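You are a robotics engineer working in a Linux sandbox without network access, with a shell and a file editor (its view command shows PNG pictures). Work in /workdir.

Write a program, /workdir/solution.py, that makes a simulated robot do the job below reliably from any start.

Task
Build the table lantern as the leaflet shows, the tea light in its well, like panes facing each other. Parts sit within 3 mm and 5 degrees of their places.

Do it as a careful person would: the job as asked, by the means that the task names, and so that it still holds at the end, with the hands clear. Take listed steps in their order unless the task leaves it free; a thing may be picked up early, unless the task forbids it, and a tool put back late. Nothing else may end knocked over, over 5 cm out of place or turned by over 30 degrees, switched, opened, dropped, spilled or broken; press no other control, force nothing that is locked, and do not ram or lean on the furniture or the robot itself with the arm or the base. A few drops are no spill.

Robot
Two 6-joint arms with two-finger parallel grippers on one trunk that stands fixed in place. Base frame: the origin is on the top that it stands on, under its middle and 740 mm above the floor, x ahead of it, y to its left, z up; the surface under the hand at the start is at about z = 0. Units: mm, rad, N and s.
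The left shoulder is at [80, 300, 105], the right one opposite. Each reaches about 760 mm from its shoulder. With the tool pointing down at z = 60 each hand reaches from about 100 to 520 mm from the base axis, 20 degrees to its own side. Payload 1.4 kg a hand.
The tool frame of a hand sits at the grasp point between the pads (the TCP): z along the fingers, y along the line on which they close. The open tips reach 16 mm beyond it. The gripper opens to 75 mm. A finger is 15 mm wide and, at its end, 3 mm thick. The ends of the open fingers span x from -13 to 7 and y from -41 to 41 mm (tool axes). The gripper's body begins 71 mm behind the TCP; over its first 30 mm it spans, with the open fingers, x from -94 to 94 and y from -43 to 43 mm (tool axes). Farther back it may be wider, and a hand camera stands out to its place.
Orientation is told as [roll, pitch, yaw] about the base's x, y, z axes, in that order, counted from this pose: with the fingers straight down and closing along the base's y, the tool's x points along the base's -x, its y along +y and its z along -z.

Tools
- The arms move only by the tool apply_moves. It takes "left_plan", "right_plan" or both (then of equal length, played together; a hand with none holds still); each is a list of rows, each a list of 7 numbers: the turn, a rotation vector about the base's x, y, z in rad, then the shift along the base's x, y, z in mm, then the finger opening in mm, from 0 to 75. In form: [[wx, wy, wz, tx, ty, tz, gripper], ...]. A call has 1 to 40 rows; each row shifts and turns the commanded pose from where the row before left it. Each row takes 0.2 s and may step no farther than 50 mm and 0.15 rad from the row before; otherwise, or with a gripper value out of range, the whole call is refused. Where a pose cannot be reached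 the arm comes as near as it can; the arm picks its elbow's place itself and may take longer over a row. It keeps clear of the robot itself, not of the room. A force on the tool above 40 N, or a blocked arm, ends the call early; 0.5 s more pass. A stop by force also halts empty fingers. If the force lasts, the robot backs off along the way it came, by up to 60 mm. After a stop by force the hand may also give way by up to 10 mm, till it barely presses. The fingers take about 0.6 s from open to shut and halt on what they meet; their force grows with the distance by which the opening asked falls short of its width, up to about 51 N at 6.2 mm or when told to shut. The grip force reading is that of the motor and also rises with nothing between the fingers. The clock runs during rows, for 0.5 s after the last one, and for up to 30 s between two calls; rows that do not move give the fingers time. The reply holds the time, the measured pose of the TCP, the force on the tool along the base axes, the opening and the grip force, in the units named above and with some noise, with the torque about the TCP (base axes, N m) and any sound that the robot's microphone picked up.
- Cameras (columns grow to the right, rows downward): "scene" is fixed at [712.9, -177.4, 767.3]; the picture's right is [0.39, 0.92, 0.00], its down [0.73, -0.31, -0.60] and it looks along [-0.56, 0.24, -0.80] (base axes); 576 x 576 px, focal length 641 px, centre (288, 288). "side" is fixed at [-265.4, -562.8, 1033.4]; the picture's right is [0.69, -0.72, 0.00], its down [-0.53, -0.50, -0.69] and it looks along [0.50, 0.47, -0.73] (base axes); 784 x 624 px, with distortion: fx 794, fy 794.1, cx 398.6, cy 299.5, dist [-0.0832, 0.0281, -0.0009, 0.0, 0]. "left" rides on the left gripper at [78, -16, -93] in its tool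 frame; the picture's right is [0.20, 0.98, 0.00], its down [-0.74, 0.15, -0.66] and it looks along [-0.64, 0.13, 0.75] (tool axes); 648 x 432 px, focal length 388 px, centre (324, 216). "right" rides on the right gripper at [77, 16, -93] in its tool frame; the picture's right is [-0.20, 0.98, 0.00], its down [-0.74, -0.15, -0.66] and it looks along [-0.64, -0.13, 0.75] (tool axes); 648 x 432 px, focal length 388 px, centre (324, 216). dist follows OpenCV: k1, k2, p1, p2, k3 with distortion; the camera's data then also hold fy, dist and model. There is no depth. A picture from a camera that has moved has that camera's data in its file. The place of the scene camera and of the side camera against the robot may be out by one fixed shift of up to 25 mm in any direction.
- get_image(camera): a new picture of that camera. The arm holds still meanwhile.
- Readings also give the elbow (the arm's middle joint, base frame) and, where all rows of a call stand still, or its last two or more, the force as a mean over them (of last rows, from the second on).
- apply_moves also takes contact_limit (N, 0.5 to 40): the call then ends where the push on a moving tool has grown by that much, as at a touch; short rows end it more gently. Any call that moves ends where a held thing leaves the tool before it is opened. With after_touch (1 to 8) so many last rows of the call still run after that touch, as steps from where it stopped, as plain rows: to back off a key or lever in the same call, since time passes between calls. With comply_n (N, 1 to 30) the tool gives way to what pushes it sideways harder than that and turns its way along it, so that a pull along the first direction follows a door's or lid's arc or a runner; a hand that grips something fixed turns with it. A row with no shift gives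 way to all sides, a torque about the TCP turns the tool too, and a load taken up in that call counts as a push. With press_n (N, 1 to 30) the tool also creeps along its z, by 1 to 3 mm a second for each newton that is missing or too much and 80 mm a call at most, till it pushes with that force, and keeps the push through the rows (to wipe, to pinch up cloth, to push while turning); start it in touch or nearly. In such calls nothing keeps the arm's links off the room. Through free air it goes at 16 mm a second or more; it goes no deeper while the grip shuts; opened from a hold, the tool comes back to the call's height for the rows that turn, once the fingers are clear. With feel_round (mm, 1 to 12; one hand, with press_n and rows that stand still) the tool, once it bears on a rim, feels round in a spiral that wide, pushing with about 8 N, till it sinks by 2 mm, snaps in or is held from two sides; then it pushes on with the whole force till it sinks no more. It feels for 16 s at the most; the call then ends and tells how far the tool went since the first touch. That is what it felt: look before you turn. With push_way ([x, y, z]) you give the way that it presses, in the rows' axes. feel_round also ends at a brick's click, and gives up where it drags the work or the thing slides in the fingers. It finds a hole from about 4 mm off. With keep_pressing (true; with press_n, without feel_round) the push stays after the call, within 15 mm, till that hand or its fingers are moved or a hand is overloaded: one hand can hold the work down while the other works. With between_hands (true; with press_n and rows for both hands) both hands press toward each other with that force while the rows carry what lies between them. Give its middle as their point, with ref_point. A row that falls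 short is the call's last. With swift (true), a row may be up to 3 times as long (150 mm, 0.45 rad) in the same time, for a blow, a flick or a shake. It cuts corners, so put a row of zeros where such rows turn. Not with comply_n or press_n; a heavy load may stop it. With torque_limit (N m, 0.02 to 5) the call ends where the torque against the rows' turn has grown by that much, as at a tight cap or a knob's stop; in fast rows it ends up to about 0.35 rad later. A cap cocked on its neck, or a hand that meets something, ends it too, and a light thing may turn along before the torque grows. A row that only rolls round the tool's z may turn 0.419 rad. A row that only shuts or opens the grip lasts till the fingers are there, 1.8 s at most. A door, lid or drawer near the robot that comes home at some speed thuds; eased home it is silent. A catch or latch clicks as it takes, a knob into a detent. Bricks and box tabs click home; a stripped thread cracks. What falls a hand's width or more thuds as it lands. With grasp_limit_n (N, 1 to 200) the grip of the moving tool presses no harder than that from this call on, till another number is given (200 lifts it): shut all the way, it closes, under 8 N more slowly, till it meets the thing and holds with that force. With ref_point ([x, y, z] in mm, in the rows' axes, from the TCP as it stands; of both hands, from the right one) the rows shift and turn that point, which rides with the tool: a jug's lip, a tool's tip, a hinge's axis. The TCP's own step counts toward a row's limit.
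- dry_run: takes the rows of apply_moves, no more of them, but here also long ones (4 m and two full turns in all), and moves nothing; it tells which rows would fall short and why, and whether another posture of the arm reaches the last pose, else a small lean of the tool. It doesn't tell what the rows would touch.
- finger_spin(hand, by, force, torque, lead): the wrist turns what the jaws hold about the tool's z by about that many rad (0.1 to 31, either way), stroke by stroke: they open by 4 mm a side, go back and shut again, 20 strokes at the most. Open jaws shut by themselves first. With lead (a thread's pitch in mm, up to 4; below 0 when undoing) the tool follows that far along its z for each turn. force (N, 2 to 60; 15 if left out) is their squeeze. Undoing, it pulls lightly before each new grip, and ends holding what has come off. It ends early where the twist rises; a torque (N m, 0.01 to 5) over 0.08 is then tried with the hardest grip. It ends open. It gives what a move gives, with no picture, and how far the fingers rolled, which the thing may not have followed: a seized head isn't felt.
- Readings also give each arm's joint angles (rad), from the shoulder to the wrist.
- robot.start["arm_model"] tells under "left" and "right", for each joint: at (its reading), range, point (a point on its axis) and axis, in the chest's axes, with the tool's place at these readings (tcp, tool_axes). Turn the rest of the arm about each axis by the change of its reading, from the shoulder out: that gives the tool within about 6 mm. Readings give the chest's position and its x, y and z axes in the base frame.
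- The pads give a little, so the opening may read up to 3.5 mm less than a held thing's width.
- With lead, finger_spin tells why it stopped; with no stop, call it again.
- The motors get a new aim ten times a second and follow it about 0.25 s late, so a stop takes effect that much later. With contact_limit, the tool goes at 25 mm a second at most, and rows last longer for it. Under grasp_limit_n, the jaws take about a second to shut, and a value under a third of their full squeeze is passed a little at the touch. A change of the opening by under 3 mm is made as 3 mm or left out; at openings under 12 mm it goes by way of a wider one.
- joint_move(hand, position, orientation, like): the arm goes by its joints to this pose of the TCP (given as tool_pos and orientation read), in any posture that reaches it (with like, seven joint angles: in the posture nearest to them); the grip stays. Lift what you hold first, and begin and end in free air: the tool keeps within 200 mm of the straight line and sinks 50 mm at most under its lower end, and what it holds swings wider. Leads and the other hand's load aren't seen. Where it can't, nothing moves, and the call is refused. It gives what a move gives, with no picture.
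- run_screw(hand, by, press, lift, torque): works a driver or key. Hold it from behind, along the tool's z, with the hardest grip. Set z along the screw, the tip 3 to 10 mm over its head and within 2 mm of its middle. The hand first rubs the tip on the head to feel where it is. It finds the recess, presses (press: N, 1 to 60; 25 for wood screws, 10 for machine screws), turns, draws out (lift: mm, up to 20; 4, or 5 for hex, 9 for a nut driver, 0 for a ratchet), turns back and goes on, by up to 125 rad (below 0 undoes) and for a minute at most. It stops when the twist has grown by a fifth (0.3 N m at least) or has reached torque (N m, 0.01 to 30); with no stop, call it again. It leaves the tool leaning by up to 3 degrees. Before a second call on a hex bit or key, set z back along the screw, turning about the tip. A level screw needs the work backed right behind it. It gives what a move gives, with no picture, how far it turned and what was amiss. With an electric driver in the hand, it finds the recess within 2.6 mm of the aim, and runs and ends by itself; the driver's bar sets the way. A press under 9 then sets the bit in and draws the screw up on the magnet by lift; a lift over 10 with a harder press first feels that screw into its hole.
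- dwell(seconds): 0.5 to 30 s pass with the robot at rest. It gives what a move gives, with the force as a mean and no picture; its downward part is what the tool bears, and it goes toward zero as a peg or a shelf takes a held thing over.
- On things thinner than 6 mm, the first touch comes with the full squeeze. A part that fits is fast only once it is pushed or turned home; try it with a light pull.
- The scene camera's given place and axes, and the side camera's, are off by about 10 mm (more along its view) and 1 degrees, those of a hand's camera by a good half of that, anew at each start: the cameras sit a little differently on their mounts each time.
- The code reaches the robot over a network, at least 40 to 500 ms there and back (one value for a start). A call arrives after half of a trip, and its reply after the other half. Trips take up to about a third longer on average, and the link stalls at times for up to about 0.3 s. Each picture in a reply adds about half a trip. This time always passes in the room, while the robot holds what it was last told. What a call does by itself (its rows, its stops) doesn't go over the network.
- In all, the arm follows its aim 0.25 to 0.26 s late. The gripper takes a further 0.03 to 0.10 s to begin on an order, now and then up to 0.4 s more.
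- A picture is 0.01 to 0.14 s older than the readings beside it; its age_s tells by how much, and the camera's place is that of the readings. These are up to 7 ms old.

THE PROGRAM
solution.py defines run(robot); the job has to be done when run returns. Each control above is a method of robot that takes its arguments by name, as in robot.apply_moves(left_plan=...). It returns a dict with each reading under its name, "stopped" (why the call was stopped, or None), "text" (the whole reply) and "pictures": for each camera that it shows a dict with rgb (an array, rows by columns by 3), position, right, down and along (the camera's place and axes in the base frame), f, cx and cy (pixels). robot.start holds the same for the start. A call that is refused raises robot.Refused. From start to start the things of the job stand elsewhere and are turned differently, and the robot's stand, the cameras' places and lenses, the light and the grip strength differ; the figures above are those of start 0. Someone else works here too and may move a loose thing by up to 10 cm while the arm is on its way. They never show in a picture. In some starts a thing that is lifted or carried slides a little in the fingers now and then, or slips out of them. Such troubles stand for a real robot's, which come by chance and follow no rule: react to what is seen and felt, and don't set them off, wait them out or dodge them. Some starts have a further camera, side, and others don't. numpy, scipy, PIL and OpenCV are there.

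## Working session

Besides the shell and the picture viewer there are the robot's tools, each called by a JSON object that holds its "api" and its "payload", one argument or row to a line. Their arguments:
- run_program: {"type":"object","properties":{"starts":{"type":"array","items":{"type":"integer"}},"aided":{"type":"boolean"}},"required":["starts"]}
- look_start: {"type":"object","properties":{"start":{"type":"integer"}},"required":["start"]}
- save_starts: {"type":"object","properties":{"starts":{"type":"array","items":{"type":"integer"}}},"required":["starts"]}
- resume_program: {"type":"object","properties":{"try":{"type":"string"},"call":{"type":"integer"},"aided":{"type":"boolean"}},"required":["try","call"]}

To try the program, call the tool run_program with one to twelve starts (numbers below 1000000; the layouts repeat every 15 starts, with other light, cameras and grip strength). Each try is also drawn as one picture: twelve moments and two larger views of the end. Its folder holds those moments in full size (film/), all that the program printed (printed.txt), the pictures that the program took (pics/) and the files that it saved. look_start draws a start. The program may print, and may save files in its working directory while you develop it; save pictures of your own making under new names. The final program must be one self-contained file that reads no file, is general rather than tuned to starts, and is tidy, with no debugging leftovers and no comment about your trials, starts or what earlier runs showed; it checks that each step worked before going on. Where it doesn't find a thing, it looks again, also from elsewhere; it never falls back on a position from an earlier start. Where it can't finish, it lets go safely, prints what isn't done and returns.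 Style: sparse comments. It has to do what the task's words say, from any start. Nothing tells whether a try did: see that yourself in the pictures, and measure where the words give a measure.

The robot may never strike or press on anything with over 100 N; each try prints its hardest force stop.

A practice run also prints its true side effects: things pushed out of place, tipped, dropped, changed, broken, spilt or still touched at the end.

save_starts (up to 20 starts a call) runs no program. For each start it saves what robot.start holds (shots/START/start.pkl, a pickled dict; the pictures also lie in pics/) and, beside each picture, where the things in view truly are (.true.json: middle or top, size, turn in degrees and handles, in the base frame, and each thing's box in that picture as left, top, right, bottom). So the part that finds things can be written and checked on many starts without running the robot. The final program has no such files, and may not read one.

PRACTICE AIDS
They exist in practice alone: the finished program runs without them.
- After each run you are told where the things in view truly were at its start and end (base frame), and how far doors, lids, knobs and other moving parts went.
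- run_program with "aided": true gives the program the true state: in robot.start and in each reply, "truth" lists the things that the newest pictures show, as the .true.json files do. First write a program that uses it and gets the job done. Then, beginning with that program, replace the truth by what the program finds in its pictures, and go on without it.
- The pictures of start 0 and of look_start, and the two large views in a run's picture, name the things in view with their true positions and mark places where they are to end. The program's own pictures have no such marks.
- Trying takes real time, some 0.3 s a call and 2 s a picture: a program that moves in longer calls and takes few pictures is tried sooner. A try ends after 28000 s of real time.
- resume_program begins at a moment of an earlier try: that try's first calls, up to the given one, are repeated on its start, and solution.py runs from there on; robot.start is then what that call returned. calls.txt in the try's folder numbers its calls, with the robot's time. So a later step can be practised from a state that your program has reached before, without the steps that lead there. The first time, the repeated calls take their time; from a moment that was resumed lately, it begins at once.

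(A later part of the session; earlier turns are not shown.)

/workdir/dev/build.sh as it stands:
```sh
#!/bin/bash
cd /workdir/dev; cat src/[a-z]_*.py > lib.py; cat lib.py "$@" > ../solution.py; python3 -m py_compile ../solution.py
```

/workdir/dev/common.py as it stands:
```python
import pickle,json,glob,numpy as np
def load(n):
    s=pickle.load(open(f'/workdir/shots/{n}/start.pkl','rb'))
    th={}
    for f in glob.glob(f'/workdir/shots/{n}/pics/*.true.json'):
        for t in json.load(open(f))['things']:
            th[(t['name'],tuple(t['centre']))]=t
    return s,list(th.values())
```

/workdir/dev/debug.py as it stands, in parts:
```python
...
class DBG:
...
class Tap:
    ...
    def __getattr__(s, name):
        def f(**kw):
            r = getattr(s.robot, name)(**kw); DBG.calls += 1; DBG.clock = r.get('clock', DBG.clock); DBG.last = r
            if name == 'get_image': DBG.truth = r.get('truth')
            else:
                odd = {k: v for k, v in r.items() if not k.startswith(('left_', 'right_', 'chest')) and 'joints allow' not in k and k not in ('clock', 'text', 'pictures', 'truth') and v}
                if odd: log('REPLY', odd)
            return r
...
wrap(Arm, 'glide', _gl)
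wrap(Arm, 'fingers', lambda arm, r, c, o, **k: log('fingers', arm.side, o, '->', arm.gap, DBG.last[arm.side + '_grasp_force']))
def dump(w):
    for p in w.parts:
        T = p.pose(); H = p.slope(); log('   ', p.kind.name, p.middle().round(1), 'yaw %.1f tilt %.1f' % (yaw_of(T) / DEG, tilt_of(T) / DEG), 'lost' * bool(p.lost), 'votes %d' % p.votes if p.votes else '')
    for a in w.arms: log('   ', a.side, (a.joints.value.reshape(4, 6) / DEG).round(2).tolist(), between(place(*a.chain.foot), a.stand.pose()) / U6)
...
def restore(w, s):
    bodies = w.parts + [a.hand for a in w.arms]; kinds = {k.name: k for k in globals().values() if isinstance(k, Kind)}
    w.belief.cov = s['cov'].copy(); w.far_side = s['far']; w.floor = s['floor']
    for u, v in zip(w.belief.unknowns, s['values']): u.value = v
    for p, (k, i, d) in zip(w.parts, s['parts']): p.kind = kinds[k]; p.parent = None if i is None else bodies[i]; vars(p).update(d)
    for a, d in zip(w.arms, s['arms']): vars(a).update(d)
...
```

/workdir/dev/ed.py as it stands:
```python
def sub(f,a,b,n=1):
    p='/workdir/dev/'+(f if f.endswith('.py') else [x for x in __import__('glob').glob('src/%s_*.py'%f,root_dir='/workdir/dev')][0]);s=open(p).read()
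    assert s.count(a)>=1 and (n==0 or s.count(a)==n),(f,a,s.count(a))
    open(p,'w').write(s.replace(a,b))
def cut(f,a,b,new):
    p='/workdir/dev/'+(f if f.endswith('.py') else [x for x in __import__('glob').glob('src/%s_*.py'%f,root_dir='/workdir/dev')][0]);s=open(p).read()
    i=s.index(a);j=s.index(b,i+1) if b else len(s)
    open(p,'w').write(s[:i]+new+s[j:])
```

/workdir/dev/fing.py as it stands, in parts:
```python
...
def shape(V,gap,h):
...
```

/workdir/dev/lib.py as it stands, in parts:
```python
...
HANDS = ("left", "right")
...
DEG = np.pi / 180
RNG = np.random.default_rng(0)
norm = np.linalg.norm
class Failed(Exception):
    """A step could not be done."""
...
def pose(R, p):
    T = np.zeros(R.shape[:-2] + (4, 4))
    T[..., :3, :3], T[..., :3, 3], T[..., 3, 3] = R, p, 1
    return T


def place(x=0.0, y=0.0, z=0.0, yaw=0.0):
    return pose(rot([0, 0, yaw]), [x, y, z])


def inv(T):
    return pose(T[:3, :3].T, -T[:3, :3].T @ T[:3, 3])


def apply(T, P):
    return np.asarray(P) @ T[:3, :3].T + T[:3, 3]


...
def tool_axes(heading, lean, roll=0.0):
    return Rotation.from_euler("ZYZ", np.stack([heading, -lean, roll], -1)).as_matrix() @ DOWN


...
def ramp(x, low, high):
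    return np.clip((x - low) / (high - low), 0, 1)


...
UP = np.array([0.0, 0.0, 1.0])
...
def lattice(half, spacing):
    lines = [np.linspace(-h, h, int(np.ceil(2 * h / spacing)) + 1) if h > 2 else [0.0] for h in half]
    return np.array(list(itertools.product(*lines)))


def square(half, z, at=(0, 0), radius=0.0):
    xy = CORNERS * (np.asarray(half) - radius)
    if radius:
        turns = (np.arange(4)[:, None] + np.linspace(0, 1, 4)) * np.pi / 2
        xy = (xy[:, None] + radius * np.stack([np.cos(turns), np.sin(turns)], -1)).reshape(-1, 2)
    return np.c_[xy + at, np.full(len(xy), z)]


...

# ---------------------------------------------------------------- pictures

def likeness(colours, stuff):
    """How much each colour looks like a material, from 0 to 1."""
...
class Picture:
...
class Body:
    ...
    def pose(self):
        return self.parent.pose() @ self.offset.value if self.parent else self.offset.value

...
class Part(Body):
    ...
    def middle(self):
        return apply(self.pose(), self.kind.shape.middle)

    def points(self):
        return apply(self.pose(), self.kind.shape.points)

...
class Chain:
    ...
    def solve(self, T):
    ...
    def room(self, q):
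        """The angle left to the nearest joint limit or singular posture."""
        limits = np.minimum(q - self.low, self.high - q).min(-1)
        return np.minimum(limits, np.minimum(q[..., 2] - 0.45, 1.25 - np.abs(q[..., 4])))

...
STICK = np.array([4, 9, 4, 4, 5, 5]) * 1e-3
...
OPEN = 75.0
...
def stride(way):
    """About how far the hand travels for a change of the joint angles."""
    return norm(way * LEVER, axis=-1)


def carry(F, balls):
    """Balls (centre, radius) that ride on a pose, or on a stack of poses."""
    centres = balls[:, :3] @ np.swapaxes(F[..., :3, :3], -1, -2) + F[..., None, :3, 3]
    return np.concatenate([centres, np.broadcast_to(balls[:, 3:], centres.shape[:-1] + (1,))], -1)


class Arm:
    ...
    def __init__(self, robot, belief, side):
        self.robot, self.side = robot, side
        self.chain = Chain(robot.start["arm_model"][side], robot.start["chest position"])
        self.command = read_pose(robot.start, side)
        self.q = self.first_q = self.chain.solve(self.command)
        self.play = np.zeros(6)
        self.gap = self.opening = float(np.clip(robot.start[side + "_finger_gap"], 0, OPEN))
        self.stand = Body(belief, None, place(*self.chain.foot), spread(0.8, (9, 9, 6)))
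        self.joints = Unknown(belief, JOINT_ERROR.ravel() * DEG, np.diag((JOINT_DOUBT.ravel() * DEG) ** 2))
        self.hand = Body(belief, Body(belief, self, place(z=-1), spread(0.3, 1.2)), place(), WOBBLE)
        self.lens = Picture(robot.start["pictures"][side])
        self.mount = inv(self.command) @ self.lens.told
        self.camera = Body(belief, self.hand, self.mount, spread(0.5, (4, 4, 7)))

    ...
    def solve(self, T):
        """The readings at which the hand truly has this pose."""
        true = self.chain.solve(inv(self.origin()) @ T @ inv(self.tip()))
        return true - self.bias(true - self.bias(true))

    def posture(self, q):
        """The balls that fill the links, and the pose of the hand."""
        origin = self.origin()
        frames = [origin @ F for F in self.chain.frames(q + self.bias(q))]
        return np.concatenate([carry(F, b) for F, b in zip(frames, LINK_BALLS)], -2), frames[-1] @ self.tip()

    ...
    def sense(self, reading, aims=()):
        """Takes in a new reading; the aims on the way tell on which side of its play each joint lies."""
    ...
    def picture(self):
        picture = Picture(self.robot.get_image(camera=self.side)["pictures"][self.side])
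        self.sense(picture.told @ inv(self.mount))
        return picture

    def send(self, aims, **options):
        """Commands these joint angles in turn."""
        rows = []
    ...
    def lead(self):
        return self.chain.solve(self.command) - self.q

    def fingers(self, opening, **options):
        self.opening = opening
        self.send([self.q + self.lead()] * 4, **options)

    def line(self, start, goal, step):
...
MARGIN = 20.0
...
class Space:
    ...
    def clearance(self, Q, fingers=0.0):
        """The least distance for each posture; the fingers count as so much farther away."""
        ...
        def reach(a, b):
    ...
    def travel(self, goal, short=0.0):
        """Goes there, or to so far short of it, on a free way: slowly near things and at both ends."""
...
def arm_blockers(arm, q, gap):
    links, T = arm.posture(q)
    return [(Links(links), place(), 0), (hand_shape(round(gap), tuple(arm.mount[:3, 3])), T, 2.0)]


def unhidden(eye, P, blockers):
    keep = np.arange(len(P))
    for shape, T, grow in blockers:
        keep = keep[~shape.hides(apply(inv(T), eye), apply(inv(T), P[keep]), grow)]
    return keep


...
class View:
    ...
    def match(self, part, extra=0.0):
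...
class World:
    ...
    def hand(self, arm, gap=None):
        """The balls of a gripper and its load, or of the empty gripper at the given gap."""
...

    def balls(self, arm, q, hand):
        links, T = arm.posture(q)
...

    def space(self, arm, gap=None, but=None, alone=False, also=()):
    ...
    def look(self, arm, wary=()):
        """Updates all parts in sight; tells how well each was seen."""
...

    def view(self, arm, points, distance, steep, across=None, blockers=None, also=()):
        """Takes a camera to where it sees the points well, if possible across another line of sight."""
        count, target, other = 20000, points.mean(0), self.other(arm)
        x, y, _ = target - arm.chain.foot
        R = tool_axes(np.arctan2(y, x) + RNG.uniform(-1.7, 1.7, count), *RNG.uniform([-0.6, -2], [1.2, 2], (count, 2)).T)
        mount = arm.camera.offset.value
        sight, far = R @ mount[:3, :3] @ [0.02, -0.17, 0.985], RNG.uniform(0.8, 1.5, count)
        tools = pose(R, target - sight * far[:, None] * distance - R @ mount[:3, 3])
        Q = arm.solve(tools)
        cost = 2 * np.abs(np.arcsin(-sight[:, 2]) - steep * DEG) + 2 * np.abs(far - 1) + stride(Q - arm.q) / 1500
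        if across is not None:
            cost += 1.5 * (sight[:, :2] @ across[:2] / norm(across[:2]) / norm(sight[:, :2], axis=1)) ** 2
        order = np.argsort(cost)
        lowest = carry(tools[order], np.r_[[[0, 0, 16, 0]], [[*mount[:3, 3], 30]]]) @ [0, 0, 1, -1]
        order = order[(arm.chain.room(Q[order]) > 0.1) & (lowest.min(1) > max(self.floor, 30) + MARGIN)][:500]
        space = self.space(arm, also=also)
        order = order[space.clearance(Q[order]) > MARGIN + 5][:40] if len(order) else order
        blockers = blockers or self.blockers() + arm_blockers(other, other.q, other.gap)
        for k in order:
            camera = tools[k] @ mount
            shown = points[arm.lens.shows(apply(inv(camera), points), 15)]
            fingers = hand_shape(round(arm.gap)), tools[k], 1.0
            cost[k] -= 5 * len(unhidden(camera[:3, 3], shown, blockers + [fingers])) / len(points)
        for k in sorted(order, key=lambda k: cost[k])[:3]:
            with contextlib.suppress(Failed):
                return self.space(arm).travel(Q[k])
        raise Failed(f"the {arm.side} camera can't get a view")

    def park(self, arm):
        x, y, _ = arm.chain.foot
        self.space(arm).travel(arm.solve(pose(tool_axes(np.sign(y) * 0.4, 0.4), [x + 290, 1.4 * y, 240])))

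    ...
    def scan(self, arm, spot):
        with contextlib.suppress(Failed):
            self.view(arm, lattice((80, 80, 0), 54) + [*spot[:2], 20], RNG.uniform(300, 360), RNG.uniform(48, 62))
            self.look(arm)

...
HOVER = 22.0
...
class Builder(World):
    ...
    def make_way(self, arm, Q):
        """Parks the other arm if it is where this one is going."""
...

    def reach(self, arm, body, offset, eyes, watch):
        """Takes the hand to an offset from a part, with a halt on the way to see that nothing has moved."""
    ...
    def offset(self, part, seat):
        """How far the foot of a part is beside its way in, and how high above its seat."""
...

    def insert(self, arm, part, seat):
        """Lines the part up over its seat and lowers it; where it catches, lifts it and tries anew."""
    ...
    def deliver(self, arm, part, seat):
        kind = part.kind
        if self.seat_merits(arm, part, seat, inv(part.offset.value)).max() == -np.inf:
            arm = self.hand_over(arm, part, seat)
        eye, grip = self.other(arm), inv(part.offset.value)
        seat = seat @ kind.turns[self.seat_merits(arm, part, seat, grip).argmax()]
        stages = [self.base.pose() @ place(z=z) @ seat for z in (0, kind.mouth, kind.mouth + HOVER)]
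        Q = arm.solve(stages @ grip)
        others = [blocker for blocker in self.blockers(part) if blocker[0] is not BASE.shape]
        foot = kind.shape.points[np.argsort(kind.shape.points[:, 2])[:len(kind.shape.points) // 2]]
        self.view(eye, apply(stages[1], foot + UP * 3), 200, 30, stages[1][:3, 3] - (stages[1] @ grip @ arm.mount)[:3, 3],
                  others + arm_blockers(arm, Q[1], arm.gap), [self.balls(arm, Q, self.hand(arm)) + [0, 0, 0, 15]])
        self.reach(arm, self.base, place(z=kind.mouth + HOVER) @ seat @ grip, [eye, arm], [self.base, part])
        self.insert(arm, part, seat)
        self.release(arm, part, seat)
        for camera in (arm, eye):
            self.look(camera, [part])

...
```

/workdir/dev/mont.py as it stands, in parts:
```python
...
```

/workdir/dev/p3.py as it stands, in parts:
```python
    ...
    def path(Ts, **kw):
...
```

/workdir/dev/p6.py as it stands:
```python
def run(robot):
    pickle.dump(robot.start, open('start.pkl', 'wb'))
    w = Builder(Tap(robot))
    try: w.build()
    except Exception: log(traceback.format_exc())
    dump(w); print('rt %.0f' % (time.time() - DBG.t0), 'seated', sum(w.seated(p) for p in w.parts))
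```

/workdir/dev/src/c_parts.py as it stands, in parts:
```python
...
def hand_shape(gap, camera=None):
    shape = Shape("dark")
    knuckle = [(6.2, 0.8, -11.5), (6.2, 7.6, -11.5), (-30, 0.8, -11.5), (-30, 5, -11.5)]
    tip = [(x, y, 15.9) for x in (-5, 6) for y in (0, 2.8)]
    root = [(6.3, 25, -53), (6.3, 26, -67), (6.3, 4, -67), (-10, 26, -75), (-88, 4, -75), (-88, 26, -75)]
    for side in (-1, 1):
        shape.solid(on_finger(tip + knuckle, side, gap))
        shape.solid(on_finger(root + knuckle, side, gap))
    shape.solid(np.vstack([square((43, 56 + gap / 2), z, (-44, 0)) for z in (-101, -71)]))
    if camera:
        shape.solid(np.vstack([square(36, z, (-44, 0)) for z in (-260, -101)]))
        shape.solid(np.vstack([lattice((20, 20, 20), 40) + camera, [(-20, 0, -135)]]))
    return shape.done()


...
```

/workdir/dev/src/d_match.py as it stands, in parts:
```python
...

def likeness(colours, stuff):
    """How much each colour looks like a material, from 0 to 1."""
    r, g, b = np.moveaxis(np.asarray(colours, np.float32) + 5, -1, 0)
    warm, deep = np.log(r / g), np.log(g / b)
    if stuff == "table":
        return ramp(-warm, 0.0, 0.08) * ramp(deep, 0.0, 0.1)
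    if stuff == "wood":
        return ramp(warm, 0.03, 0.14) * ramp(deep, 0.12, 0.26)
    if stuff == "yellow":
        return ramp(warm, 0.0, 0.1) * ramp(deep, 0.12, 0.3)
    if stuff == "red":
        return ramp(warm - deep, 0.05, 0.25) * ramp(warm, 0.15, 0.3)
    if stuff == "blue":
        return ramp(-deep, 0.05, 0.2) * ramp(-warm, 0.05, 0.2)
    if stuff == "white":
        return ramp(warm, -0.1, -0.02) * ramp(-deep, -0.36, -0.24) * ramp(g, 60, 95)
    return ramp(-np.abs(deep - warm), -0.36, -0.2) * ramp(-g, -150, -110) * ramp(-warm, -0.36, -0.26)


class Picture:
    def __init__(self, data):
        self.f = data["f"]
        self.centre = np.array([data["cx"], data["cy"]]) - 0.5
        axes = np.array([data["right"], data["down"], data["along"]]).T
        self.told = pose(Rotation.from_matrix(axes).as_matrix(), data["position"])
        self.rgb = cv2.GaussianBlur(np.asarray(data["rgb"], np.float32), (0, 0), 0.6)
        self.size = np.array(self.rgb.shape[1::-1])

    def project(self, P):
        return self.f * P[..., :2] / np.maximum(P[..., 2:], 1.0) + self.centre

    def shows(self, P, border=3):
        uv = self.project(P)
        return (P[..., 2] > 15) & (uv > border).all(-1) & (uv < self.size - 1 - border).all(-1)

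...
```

```bash
cd /workdir; tail -n +9 runs/009_start3/log.txt | grep -v travel | cut -c1-260; cd dev; python3 mont.py 3 0.45 $(ls ../runs/009_start3/ov/*.jpg | tail -3)
```

```text
[12 20s] look left post h 0.91/38; !top fr 0.33/91; !tea li 0.14/11 LOST: top frame roof pane holder tea light
[14 24s] look left base 0.89/55; post h 0.89/17; top fr 0.91/103; !pane h 0.36/25; !tea li 0.18/12; !post 0.50/20; !heart  0.15/8 LOST: roof pane holder tea light
[16 28s] look left top fr 0.85/83; base 0.88/65; post h 0.90/14; pane h 0.92/17; tea li 0.94/20; !post 0.22/14; !post 0.28/14; !post 0.43/44; !post 0.43/37; !heart  0.19/32; !heart  0.23/9; !heart  0.13/16; !star p 0.19/17 LOST: roof post
[19 39s] look right base 0.94/63; post h 0.86/14; pane h 0.94/38; post 0.81/21; post 0.84/24; star p 0.79/9; heart  0.73/20; star p 0.76/21 LOST: roof
[21 43s] look right pane h 0.95/40; heart  0.75/20; star p 0.75/22; heart  0.63/17; star p 0.60/23 LOST: roof
[21 43s]   FAILED in view the right camera can't get a view
[23 46s] look right top fr 0.95/35; base 0.93/65; post h 0.82/10; pane h 0.96/19; tea li 0.89/20; post 0.65/14; post 0.82/42; post 0.82/42; post 0.76/31; heart  0.62/14; roof 0.89/52; !star p 0.49/17 
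[24 51s] CHOOSE tea light left pad [ 0.  0. 15.] lean 10 seat [ 0.  0. 14.] rt 0.2
[25 52s] fingers left 62 -> 62.1 0.1
[27 58s] look left base 0.89/97; post h 0.88/20; pane h 0.90/31; heart  0.90/9; star p 0.82/28 
[29 60s] look left top fr 0.88/39; roof 0.83/52; base 0.86/57; pane h 0.90/20; heart  0.94/7; heart  0.76/11; !tea li 0.11/27; !star p 0.52/9; !star p 0.52/15 
[30 62s]   glide left z 41.2 err [-1.3  0.5  1.1] [ 0.3  0.3 -0.1] lead [ -4.   6.  17. -21.  -6.   3.] F [0.1, 1.0, 1.8] gap 62.1
[31 62s] look left top fr 0.82/42; roof 0.82/36; base 0.85/51; pane h 0.89/21; tea li 0.57/28; !star p 0.32/7 
[32 64s]   glide left z 23.8 err [-0.9  0.1 -0.6] [ 0.   0.2 -0.5] lead [ -0.   8.   7.  -7. -10. -10.] F [-0.3, 0.8, 1.2] gap 62.1
[33 68s] fingers left 0.0 -> 36.2 15.8
[34 70s]   glide left z 49.3 err [-0.4  1.4 -3.5] [ 0.6  0.2 -0.1] lead [  1. -15.  -7.   4.  -3.   2.] F [-0.6, -0.4, -1.5] gap 36.2
[35 70s] look left top fr 0.79/43; roof 0.83/50; base 0.86/60; pane h 0.93/11; tea li 0.75/21 
[35 70s]   hold: pad [-0.2  0.1 10.6] up in tool [-8.5  0.3]
[35 70s]   FAILED in view the right camera can't get a view
[35 70s]   FAILED in deliver the right camera can't get a view
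[35 70s] Traceback (most recent call last):
  File "solution.py", line 1605, in run
    try: w.build()
         ~~~~~~~^^
  File "solution.py", line 1510, in build
    self.fill(part, seat)
    ~~~~~~~~~^^^^^^^^^^^^
  File "solution.py", line 1499, in fill
    self.deliver(next(arm for arm in self.arms if part.parent is arm.hand), part, seat)
    ~~~~~~~~~~~~^^^^^^^^^^^^^^^^^^^^^^^^^^^^^^^^^^^^^^^^^^^^^^^^^^^^^^^^^^^^^^^^^^^^^^^
  File "solution.py", line 1540, in f
    try: r = g(self, *a, **k)
             ~^^^^^^^^^^^^^^^
  File "solution.py", line 1479, in deliver
    self.view(eye, apply(stages[1], foot + UP * 3), 200, 30, stages[1][:3, 3] - (stages[1] @ grip @ arm.mount)[:3, 3],
    ~~~~~~~~~^^^^^^^^^^^^^^^^^^^^^^^^^^^^^^^^^^^^^^^^^^^^^^^^^^^^^^^^^^^^^^^^^^^^^^^^^^^^^^^^^^^^^^^^^^^^^^^^^^^^^^^^^
              others + arm_blockers(arm, Q[1], arm.gap), [self.balls(arm, Q, self.hand(arm)) + [0, 0, 0, 15]])
              ^^^^^^^^^^^^^^^^^^^^^^^^^^^^^^^^^^^^^^^^^^^^^^^^^^^^^^^^^^^^^^^^^^^^^^^^^^^^^^^^^^^^^^^^^^^^^^^^
  File "solution.py", line 1540, in f
    try: r = g(self, *a, **k)
             ~^^^^^^^^^^^^^^^
  File "solution.py", line 1206, in view
    raise Failed(f"the {arm.side} camera can't get a view")
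<run_path>.Failed: the right camera can't get a view

[35 70s]     top frame [143.6 138.8   8. ] yaw 80.6 tilt 0.1  
[35 70s]     roof [  87.6 -120.    27.9] yaw 81.9 tilt 0.1  
[35 70s]     base [314.   20.4  11. ] yaw 2.6 tilt 0.1  
[35 70s]     post holder [378.1 205.7  12.1] yaw 7.9 tilt 0.0  
[35 70s]     pane holder [ 373.9 -185.8   13.1] yaw -1.3 tilt 0.0  
[35 70s]     tea light [145.8   4.6  48. ] yaw -3.2 tilt 0.5  
[35 70s]     post [405.4 241.7  77. ] yaw 7.8 tilt 0.1  
[35 70s]     post [342.  232.9  77. ] yaw 8.2 tilt 0.1  
[35 70s]     post [350.8 169.4  77. ] yaw 7.5 tilt 0.1  
[35 70s]     post [414.2 178.3  77. ] yaw 7.5 tilt 0.1  
[35 70s]     heart pane [ 372.7 -253.2   64.1] yaw -1.3 tilt 0.0  votes -26
[35 70s]     star pane [ 373.7 -208.2   64.1] yaw -1.3 tilt 0.1  votes 21
[35 70s]     heart pane [ 374.7 -163.3   64. ] yaw -1.2 tilt 0.1  votes -29
[35 70s]     star pane [ 375.7 -118.3   64. ] yaw -1.3 tilt 0.1  votes 34
[35 70s]     left [[-0.09, 0.0, -0.15, 1.98, 0.01, -1.4], [0.15, 0.11, -0.19, -0.02, -0.09, -0.07], [0.0, 0.4, 0.5, 2.88, 0.0, 0.0], [0.13, -0.01, 0.04, 0.03, 0.08, 0.03]] [ 0.17 -0.64 -0.12 -2.73 -2.88 -1.84]
[35 70s]     right [[0.09, -0.41, 0.09, -1.07, 2.32, 1.46], [-0.01, -0.01, 0.04, -0.0, -0.1, 0.02], [0.0, 0.25, 0.41, 2.81, 0.0, 0.0], [0.14, 0.04, 0.02, 0.03, 0.1, 0.03]] [  0.07  -0.36   0.12 -17.48  -2.18  -0.71]
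```

View /workdir/dev/v.png

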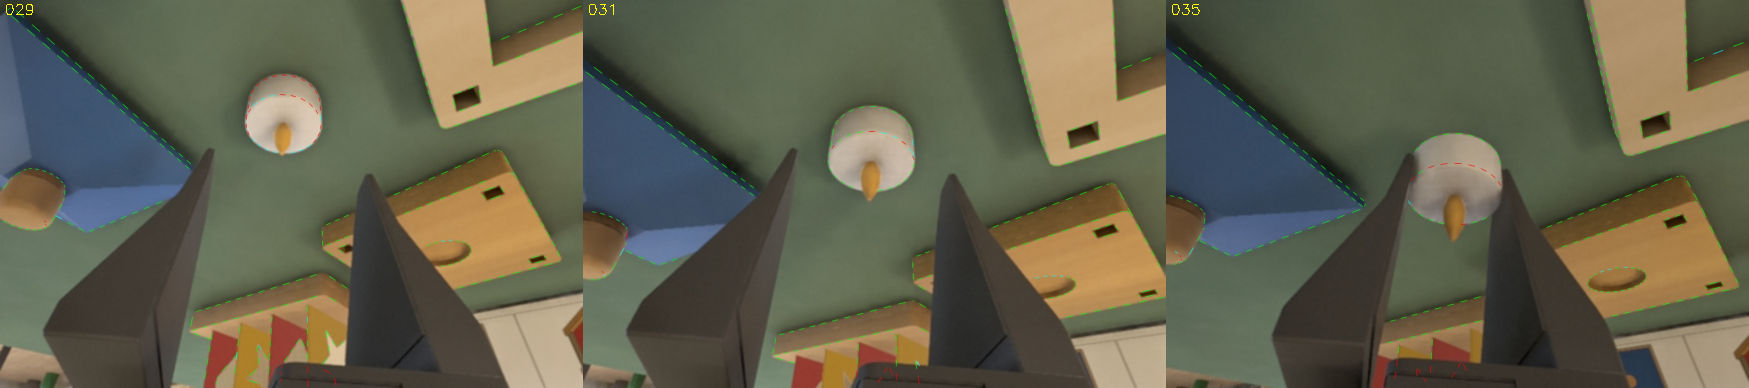

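```bash
cd /workdir/dev; cat > off.py <<'E'
exec(open('/workdir/dev/lib.py').read())
import os,sys,json,glob
os.makedirs('/tmp/off',exist_ok=True);sys.path.insert(0,'/workdir/dev');os.chdir('/tmp/off')
exec(open('/workdir/dev/debug.py').read())
from mont import mont
from common import load
def log(*a): print(*a)
os.makedirs('ov',exist_ok=True)
def rundir(n): return glob.glob('/workdir/runs/%03d_*'%n)[0]
def picdata(run,call):
    d=rundir(run);calls=[l for l in open(d+'/calls.txt')]
    return pickle.load(open(d+'/st/p%03d.pkl'%call,'rb'))
class Fake:
    Refused=Exception
    def __init__(s,start): s.start=start
    def get_image(s,camera): return {'pictures':s.pics}
def world(run,call):
    d=rundir(run);r=Fake(pickle.load(open(d+'/start.pkl','rb')));w=Builder(r);restore(w,pickle.load(open(d+'/st/%03d.pkl'%call,'rb')))
    f=d+'/st/p%03d.pkl'%call
    if os.path.exists(f):
        r.pics=pickle.load(open(f,'rb'))
        for k,p in r.pics.items(): p['rgb']=cv2.imdecode(p['rgb'],1); w.eye=w.arms[HANDS.index(k)]
    return w
E
cat > t1.py <<'E'
exec(open('off.py').read())
o=[]
for n in range(20):
    s,_=load(n)
    for h in HANDS:
        p=Picture(s['pictures'][h]);c=p.rgb[::4,::4].reshape(-1,3);t=likeness(c,'table')>.3;m=np.median(c[t],0)+5
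        o.append([t.mean(),np.log(m[0]/m[1]),np.log(m[1]/m[2]),m[1]])
print(np.percentile(o,[0,10,50,90,100],axis=0))
w=world(9,35);arm=w.arms[1];count=20000
target=w.base.middle();x,y,_=target-arm.chain.foot
A=np.c_[RNG.uniform(-1.7, 1.7, count),RNG.uniform([-0.6, -2], [1.2, 2], (count, 2))]
R = tool_axes(np.arctan2(y, x) + A[:,0],A[:,1],A[:,2]);mount = arm.camera.offset.value
sight, far = R @ mount[:3, :3] @ [0.02, -0.17, 0.985], RNG.uniform(0.8, 1.5, count)
tools = pose(R, target - sight * far[:, None] * 200 - R @ mount[:3, 3]);Q=arm.solve(tools)
k=np.flatnonzero(arm.chain.room(Q)>.1);print(len(k));t=time.time();c=np.concatenate([w.space(arm).clearance(Q[k[i:i+200]]) for i in range(0,len(k),200)]);print(time.time()-t)
el=np.arcsin(-sight[k,2])/DEG
for e in range(0,90,10): m=(el>e)&(el<e+10);print(e,m.sum(),(c[m]>25).sum())
E
python3 t1.py
```

```text
[[  0.    -0.22   0.22  91.5 ]
 [  0.38  -0.18   0.25 105.06]
 [  0.5   -0.13   0.32 121.49]
 [  0.55  -0.07   0.37 130.05]
 [  0.58  -0.03   0.4  134.8 ]]
8054
1.0196387767791748
0 707 0
10 946 0
20 1160 0
30 1351 3
40 1563 19
50 1717 7
60 220 2
70 34 1
80 10 0
```

```bash
cd /workdir/dev; cat >> t1.py <<'E'
sp=w.space(arm);links,T=arm.posture(Q[k[:300]]);hand=carry(T,sp.hand);mv=np.concatenate([links[:,3:],hand],1);P=mv[...,:3].reshape(-1,3)
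B=np.sqrt((np.maximum(np.abs(P @ sp.axes + sp.shifts) - sp.halves, 0) ** 2).sum(0)).reshape(300,-1,sp.halves.shape[2])-mv[...,3:]
print((B.min(1)<25).mean(0)); print(((cdist(P,sp.balls[:,:3])-sp.balls[:,3]).min(1).reshape(300,-1)-mv[...,3]).min(1).clip(25,26).mean()-25,sp.floor,w.far_side)
print(((mv[...,2]-mv[...,3]).min(1)<25).mean())
for run in ('009_start3','006_start8'):
  for h in HANDS:
    o=[]
    for f in sorted(glob.glob(f'/workdir/runs/{run}/pics/*{h}.png')):
        c=cv2.imread(f)[::4,::4,::-1].reshape(-1,3);t=likeness(c,'table')>.3;m=np.median(c[t],0)+5
        o.append([t.mean(),np.log(m[0]/m[1]),np.log(m[1]/m[2]),m[1]])
    print(run,h,np.percentile(o,[0,50,100],axis=0).ravel())
E
python3 t1.py | tail -8
```

```text
80 10 0
[0.01 0.03 0.02 0.   0.16 0.06 0.06 0.37 0.   0.12 0.   0.   0.   0.   0.01 0.01 0.   0.   0.03 0.13 0.21 0.3  0.02]
0.12770843229148454 -50.0 460.28763557729246
0.2966666666666667
009_start3 left [  0.26  -0.13   0.29  77.5    0.44  -0.11   0.31  94.25   0.58  -0.09   0.32 112.  ]
009_start3 right [  0.27  -0.16   0.25 106.     0.41  -0.15   0.25 118.     0.52  -0.12   0.31 136.  ]
006_start8 left [  0.13  -0.12   0.34  77.     0.32  -0.1    0.37  98.     0.68  -0.07   0.41 130.  ]
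006_start8 right [  0.11  -0.14   0.28  82.     0.35  -0.08   0.37 101.     0.73  -0.04   0.4  126.  ]
```

```bash
cd /workdir/dev; python3 - <<'E'
from ed import *
cut('i','    def view(self','    def park(','''    def view(self, arm, points, distance, steep, across=None, blockers=None, also=()):
        """Takes a camera to where it sees the points well, if possible across another line of sight."""
        count, target, other, mount = 12000, points.mean(0), self.other(arm), arm.camera.offset.value
        x, y, _ = target - arm.chain.foot
        heading, lean, roll, far = RNG.uniform([-1.7, -0.6, -2, 0.8], [1.7, 1.2, 2, 2], (count, 4)).T
        R = tool_axes(np.arctan2(y, x) + heading, lean, roll)
        sight = R @ mount[:3, :3] @ [0.02, -0.17, 0.985]
        tools = pose(R, target - sight * far[:, None] * distance - R @ mount[:3, 3])
        Q = arm.solve(tools)
        cost = 2 * np.abs(np.arcsin(-sight[:, 2]) - steep * DEG) + 2 * np.abs(far - 1) + stride(Q - arm.q) / 1500
        if across is not None:
            cost += 1.5 * (sight[:, :2] @ across[:2] / norm(across[:2]) / norm(sight[:, :2], axis=1)) ** 2
        lowest = carry(tools, np.array([[0, 0, 16, 0], [*mount[:3, 3], 30]])) @ [0, 0, 1, -1]
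        order = np.flatnonzero((arm.chain.room(Q) > 0.1) & (lowest.min(1) > max(self.floor, 20) + MARGIN))
        order, space, free = order[np.argsort(cost[order])], self.space(arm, also=also), []
        for batch in np.split(order, np.arange(200, len(order), 200)):
            if len(batch) and len(free) < 50:
                free += list(batch[space.clearance(Q[batch]) > MARGIN + 4])[:50]
        blockers = blockers or self.blockers() + arm_blockers(other, other.q, other.gap)
        for k in free:
            camera = tools[k] @ mount
            shown = points[arm.lens.shows(apply(inv(camera), points), 15)]
            fingers = hand_shape(round(arm.gap)), tools[k], 1.0
            cost[k] -= 5 * len(unhidden(camera[:3, 3], shown, blockers + [fingers])) / len(points)
        for k in sorted(free, key=lambda k: cost[k])[:3]:
            with contextlib.suppress(Failed):
                return self.space(arm).travel(Q[k])
        raise Failed(f"the {arm.side} camera can't get a view")

''')
sub('i','RNG.uniform(300, 360), RNG.uniform(48, 62)','RNG.uniform(280, 330), RNG.uniform(48, 62)')
cut('j','        others = [blocker','        self.insert(arm','''        self.make_way(arm, Q)
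        self.reach(arm, self.base, place(z=kind.mouth + HOVER) @ seat @ grip, [eye, arm], [self.base, part])
        foot = apply(stages[1], lattice(kind.shape.points.max(0) * [1, 1, 0] + [0, 0, 6], 25) + UP * 7)
        blockers = self.blockers(part) + arm_blockers(arm, Q[1], arm.gap)
        eye.fingers(OPEN)
        self.view(eye, foot, 200, 30, (stages[1] - arm.camera.pose())[:3, 3], blockers,
                  [self.balls(arm, Q, self.hand(arm)) + [0, 0, 0, 10]])
        for camera in (eye, arm):
            self.look(camera, [self.base, part])
''')
sub('f','''        self.opening = opening
        self.send([self.q + self.lead()] * 4, **options)
''','''        if opening != self.opening:
            self.opening = opening
            self.send([self.q + np.clip(self.lead(), -STICK, STICK) / 4] * 3, **options)
''')
sub('c',"square((43, 56 + gap / 2), z, (-44, 0)) for z in (-101, -71)","square((44, 56 + gap / 2), z, (-43, 0)) for z in (-101, -63)")
# white balance
sub('d','''        self.size = np.array(self.rgb.shape[1::-1])
''','''        self.size = np.array(self.rgb.shape[1::-1])

    def table_colours(self):
        colours = self.rgb[::12, ::12].reshape(-1, 3)
        r, g, b = colours.T
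        return colours[(r < 1.02 * g) & (b < 0.9 * g) & (g > 40)]
''')
sub('d','def likeness(','TABLE_COLOUR = np.array([100, 115, 84], np.float32)\n\n\ndef likeness(')
sub('d','ramp(warm, -0.1, -0.02) * ramp(-deep, -0.36, -0.24) * ramp(g, 60, 95)','ramp(warm, -0.08, 0.0) * ramp(-deep, -0.5, -0.36) * ramp(g, 50, 85)')
sub('f','''        self.sense(picture.told @ inv(self.mount))
''','''        self.sense(picture.told @ inv(self.mount))
        # The table top serves as the reference that takes out this camera's colour cast.
        self.greens = np.vstack([self.greens, picture.table_colours()])[-8000:]
        picture.rgb *= TABLE_COLOUR / np.median(self.greens, 0)
''')
sub('f','''        self.mount = inv(self.command)''','''        self.greens = TABLE_COLOUR[None]
        self.mount = inv(self.command)''')
sub('debug.py',"            if name == 'get_image': DBG.truth = r.get('truth')\n","""            if name == 'get_image':
                DBG.truth = r.get('truth'); os.makedirs('st', exist_ok=True)
                pickle.dump({k: dict(p, truth=DBG.truth, rgb=cv2.imencode('.png', np.asarray(p['rgb']))[1]) for k, p in r['pictures'].items()}, open('st/p%03d.pkl' % DBG.calls, 'wb'))
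""")
sub('debug.py',"DBG.last[arm.side + '_grasp_force']))","DBG.last.get(arm.side + '_grasp_force'), 'moved', (arm.hand.pose() - c[0])[:3, 3].round(1)) if c[1] != DBG.calls else 0, lambda arm, *a, **k: (arm.hand.pose(), DBG.calls))")
E
./build.sh debug.py p6.py; df -h /workdir | tail -1; du -sh ../runs/009*
```

```text
/dev/vda        252G  1.9G   80G   3% /
19M	../runs/009_start3
```

{"api": "run_program", "payload": {
  "starts": [3],
  "aided": true
}}

```text
start 3: the program ran to its end; ended at 76 s after 35 calls; force stops 0; side effects: none; picture: runs/010_start3/film.png
truly, at the start (base frame, mm): lantern base middle [329.0, 26.0, 10.0], turned -87.0 degrees; grooved post middle [356.0, 239.0, 77.0], turned -82.0 degrees; grooved post middle [365.0, 175.0, 77.0], turned -82.0 degrees; grooved post middle [428.0, 184.0, 77.0], turned -82.0 degrees; grooved post middle [419.0, 248.0, 77.0], turned -82.0 degrees; star pane middle [391.0, -113.0, 64.0], turned -1.0 degrees; heart pane middle [390.0, -158.0, 64.0], turned -1.0 degrees; star pane middle [389.0, -203.0, 64.0], turned -1.0 degrees; heart pane middle [388.0, -248.0, 64.0], turned -1.0 degrees; battery tea light middle [161.0, 7.0, 19.0], turned -81.0 degrees; top frame middle [158.0, 144.0, 8.0], turned -99.0 degrees; lantern roof middle [103.0, -115.0, 28.0], turned -98.0 degrees; pane holder middle [390.0, -180.0, 12.0], turned -91.0 degrees; post holder middle [392.0, 212.0, 11.0], turned -82.0 degrees; leaflet middle [610.0, 102.0, 133.0], turned -92.0 degrees
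truly, at the end (base frame, mm): lantern base middle [329.0, 26.0, 10.0], turned -87.0 degrees; grooved post middle [356.0, 239.0, 77.0], turned -82.0 degrees; grooved post middle [365.0, 175.0, 77.0], turned -82.0 degrees; grooved post middle [428.0, 184.0, 77.0], turned -82.0 degrees; grooved post middle [419.0, 248.0, 77.0], turned -82.0 degrees; star pane middle [391.0, -113.0, 64.0], turned -1.0 degrees; heart pane middle [390.0, -158.0, 64.0], turned -1.0 degrees; star pane middle [389.0, -203.0, 64.0], turned -1.0 degrees; heart pane middle [388.0, -248.0, 64.0], turned -1.0 degrees; battery tea light middle [161.0, 7.0, 19.0], turned -81.0 degrees; top frame middle [158.0, 144.0, 8.0], turned -99.0 degrees; lantern roof middle [103.0, -115.0, 28.0], turned -98.0 degrees; post holder middle [392.0, 212.0, 11.0], turned -82.0 degrees; pane holder middle [390.0, -180.0, 12.0], turned -91.0 degrees; leaflet middle [610.0, 102.0, 133.0], turned -92.0 degrees
rt 46 seated 0
```

```bash
cd /workdir; grep -v travel runs/010_start3/log.txt | grep -v '^\[.*\]     ' | tail -32 | grep -v '^  ' | cut -c1-260; cd dev; python3 mont.py 2 0.6 $(ls ../runs/010_start3/ov/*.jpg | tail -2)
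```

```text
[25 64s] look left roof 0.80/43; base 0.95/34; pane h 0.92/11; tea li 0.79/27; star p 0.61/16 
[26 66s]   glide left z 42.6 err [-0.8  0.7  2.3] [-0.  -0.   0.1] lead [  1.  12.   8. -10.   5.  14.] F [0.2, 0.4, 0.5] gap 62.1
[27 66s] look left top fr 0.99/9; roof 0.81/42; base 0.96/30; pane h 0.96/9; tea li 0.80/28; heart  0.88/6; !star p 0.41/7 
[28 68s]   glide left z 23.0 err [-0.9 -0.4 -1.6] [ 0.1 -0.  -0.2] lead [ 2.  9.  6. -6.  4. 10.] F [0.5, 0.1, 1.7] gap 62.1
[29 69s]   glide left z 23.4 err [-1.2  0.2 -1.2] [ 0.3  0.  -0.2] lead [  4. -10.  -3.   2.   5.   4.] F [-0.2, 0.8, -1.0] gap 62.1
[30 70s]   glide left z 24.4 err [-0.6  0.1 -0.2] [ 0.1  0.  -0.1] lead [  5. -10.  -1.   0.   4.   4.] F [-0.4, -1.5, -1.2] gap 62.1
[31 70s]   glide left z 24.5 err [ 0.2  0.5 -0.1] [0.2 0.  0.1] lead [  4. -12.   1.  -6.   5.   4.] F [-0.7, 0.1, -2.0] gap 62.1
[32 72s] fingers left 0.0 -> 44.0 0.1 moved [-0.2  0.8  1. ]
[33 73s] fingers left 62 -> 62.1 0.1 moved [0.1 0.1 0. ]
[34 75s]   glide left z 69.6 err [-1.4  2.4 -3.3] [0.8 0.2 0.2] lead [  2. -11. -11.   3.   3.   8.] F [-0.4, -1.2, -2.2] gap 62.1
[35 75s] look left top fr 0.99/6; roof 0.76/45; base 0.96/32; pane h 0.95/12; tea li 0.88/27; heart  0.91/11; !star p 0.39/9 
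[35 75s]   FAILED in take the fingers missed the tea light
[35 75s] Traceback (most recent call last):
<run_path>.Failed: the fingers missed the tea light
```

View /workdir/dev/v.png

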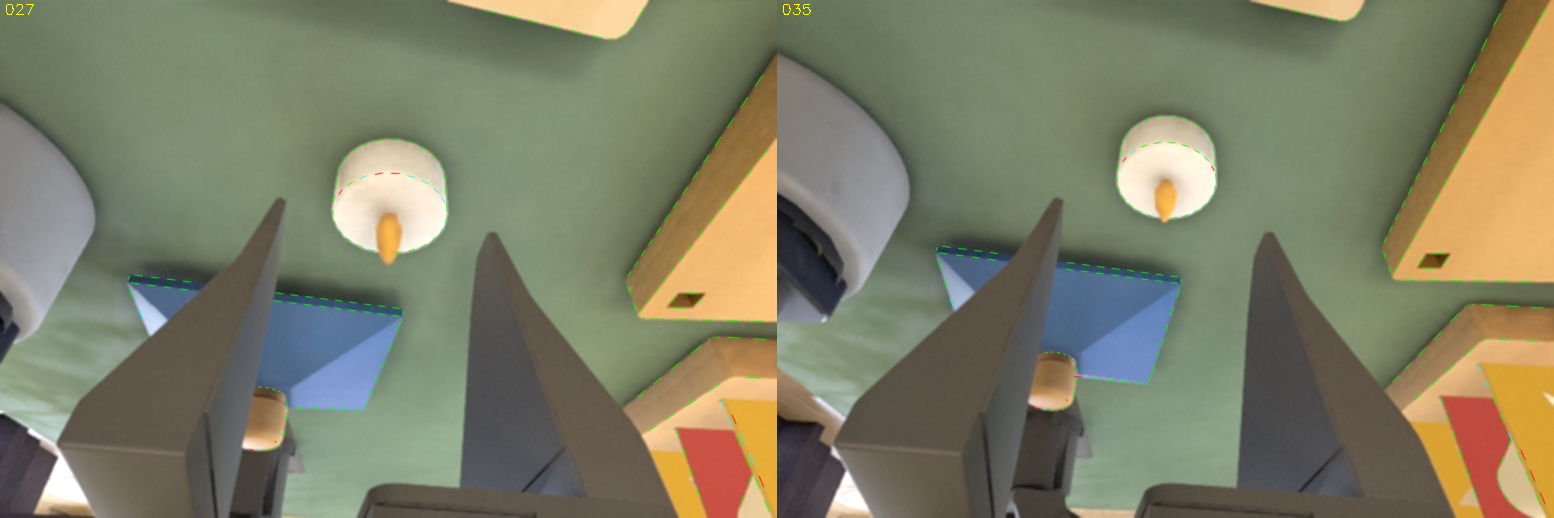

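```bash
cd /workdir/dev; python3 - <<'E'
from ed import *
sub('f',"self.send([self.q + np.clip(self.lead(), -STICK, STICK) / 4] * 3, **options)","self.send([self.q + self.lead()] * 2, **options)")
E
./build.sh debug.py p6.py; cat > lg.sh <<'E'
#!/bin/bash
# lg.sh run [from-call] [to-call] [grep -v pattern]
f=$(ls -d /workdir/runs/$(printf %03d $1)_*)/log.txt
awk -v a=${2:-0} -v b=${3:-99999} '{ if (match($0,/^\[[0-9]+/)) c=substr($0,2,RLENGTH-1)+0; if (c>=a && c<=b) print }' $f | grep -v '^\[.*s\]     ' | grep -v '^    ' | grep -Ev "${4:-zzzz}" | sed 's/  */ /g; s/\[ /[/g; s/\. / /g; s/\.\]/]/g' | cut -c1-${W:-230}
E
chmod +x lg.sh
```

```text
(no output)
```

{"api": "run_program", "payload": {
  "starts": [3],
  "aided": true
}}

```text
start 3: the program ran to its end; ended at 193 s after 161 calls; force stops 0; side effects: lantern light is still touched; picture: runs/011_start3/film.png
truly, at the start (base frame, mm): lantern base middle [329.0, 26.0, 10.0], turned -87.0 degrees; grooved post middle [356.0, 239.0, 77.0], turned -82.0 degrees; grooved post middle [365.0, 175.0, 77.0], turned -82.0 degrees; grooved post middle [428.0, 184.0, 77.0], turned -82.0 degrees; grooved post middle [419.0, 248.0, 77.0], turned -82.0 degrees; star pane middle [391.0, -113.0, 64.0], turned -1.0 degrees; heart pane middle [390.0, -158.0, 64.0], turned -1.0 degrees; star pane middle [389.0, -203.0, 64.0], turned -1.0 degrees; heart pane middle [388.0, -248.0, 64.0], turned -1.0 degrees; battery tea light middle [161.0, 7.0, 19.0], turned -81.0 degrees; top frame middle [158.0, 144.0, 8.0], turned -99.0 degrees; lantern roof middle [103.0, -115.0, 28.0], turned -98.0 degrees; pane holder middle [390.0, -180.0, 12.0], turned -91.0 degrees; post holder middle [392.0,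 212.0, 11.0], turned -82.0 degrees; leaflet middle [610.0, 102.0, 133.0], turned -92.0 degrees
truly, at the end (base frame, mm): lantern base middle [328.0, 27.0, 10.0], turned -87.0 degrees; grooved post middle [356.0, 239.0, 77.0], turned -82.0 degrees; grooved post middle [365.0, 175.0, 77.0], turned -82.0 degrees; grooved post middle [428.0, 184.0, 77.0], turned -82.0 degrees; grooved post middle [419.0, 248.0, 77.0], turned -82.0 degrees; star pane middle [391.0, -113.0, 64.0], turned -1.0 degrees; heart pane middle [390.0, -158.0, 64.0], turned -1.0 degrees; star pane middle [389.0, -203.0, 64.0], turned -1.0 degrees; heart pane middle [388.0, -248.0, 64.0], turned -1.0 degrees; battery tea light middle [327.0, 28.0, 54.0], turned 44.0 degrees; top frame middle [158.0, 144.0, 8.0], turned -99.0 degrees; lantern roof middle [103.0, -115.0, 28.0], turned -98.0 degrees; post holder middle [392.0, 212.0, 11.0], turned -82.0 degrees; pane holder middle [390.0, -180.0, 12.0], turned -91.0 degrees; leaflet middle [610.0, 102.0, 133.0], turned -92.0 degrees
rt 211 seated 0
```

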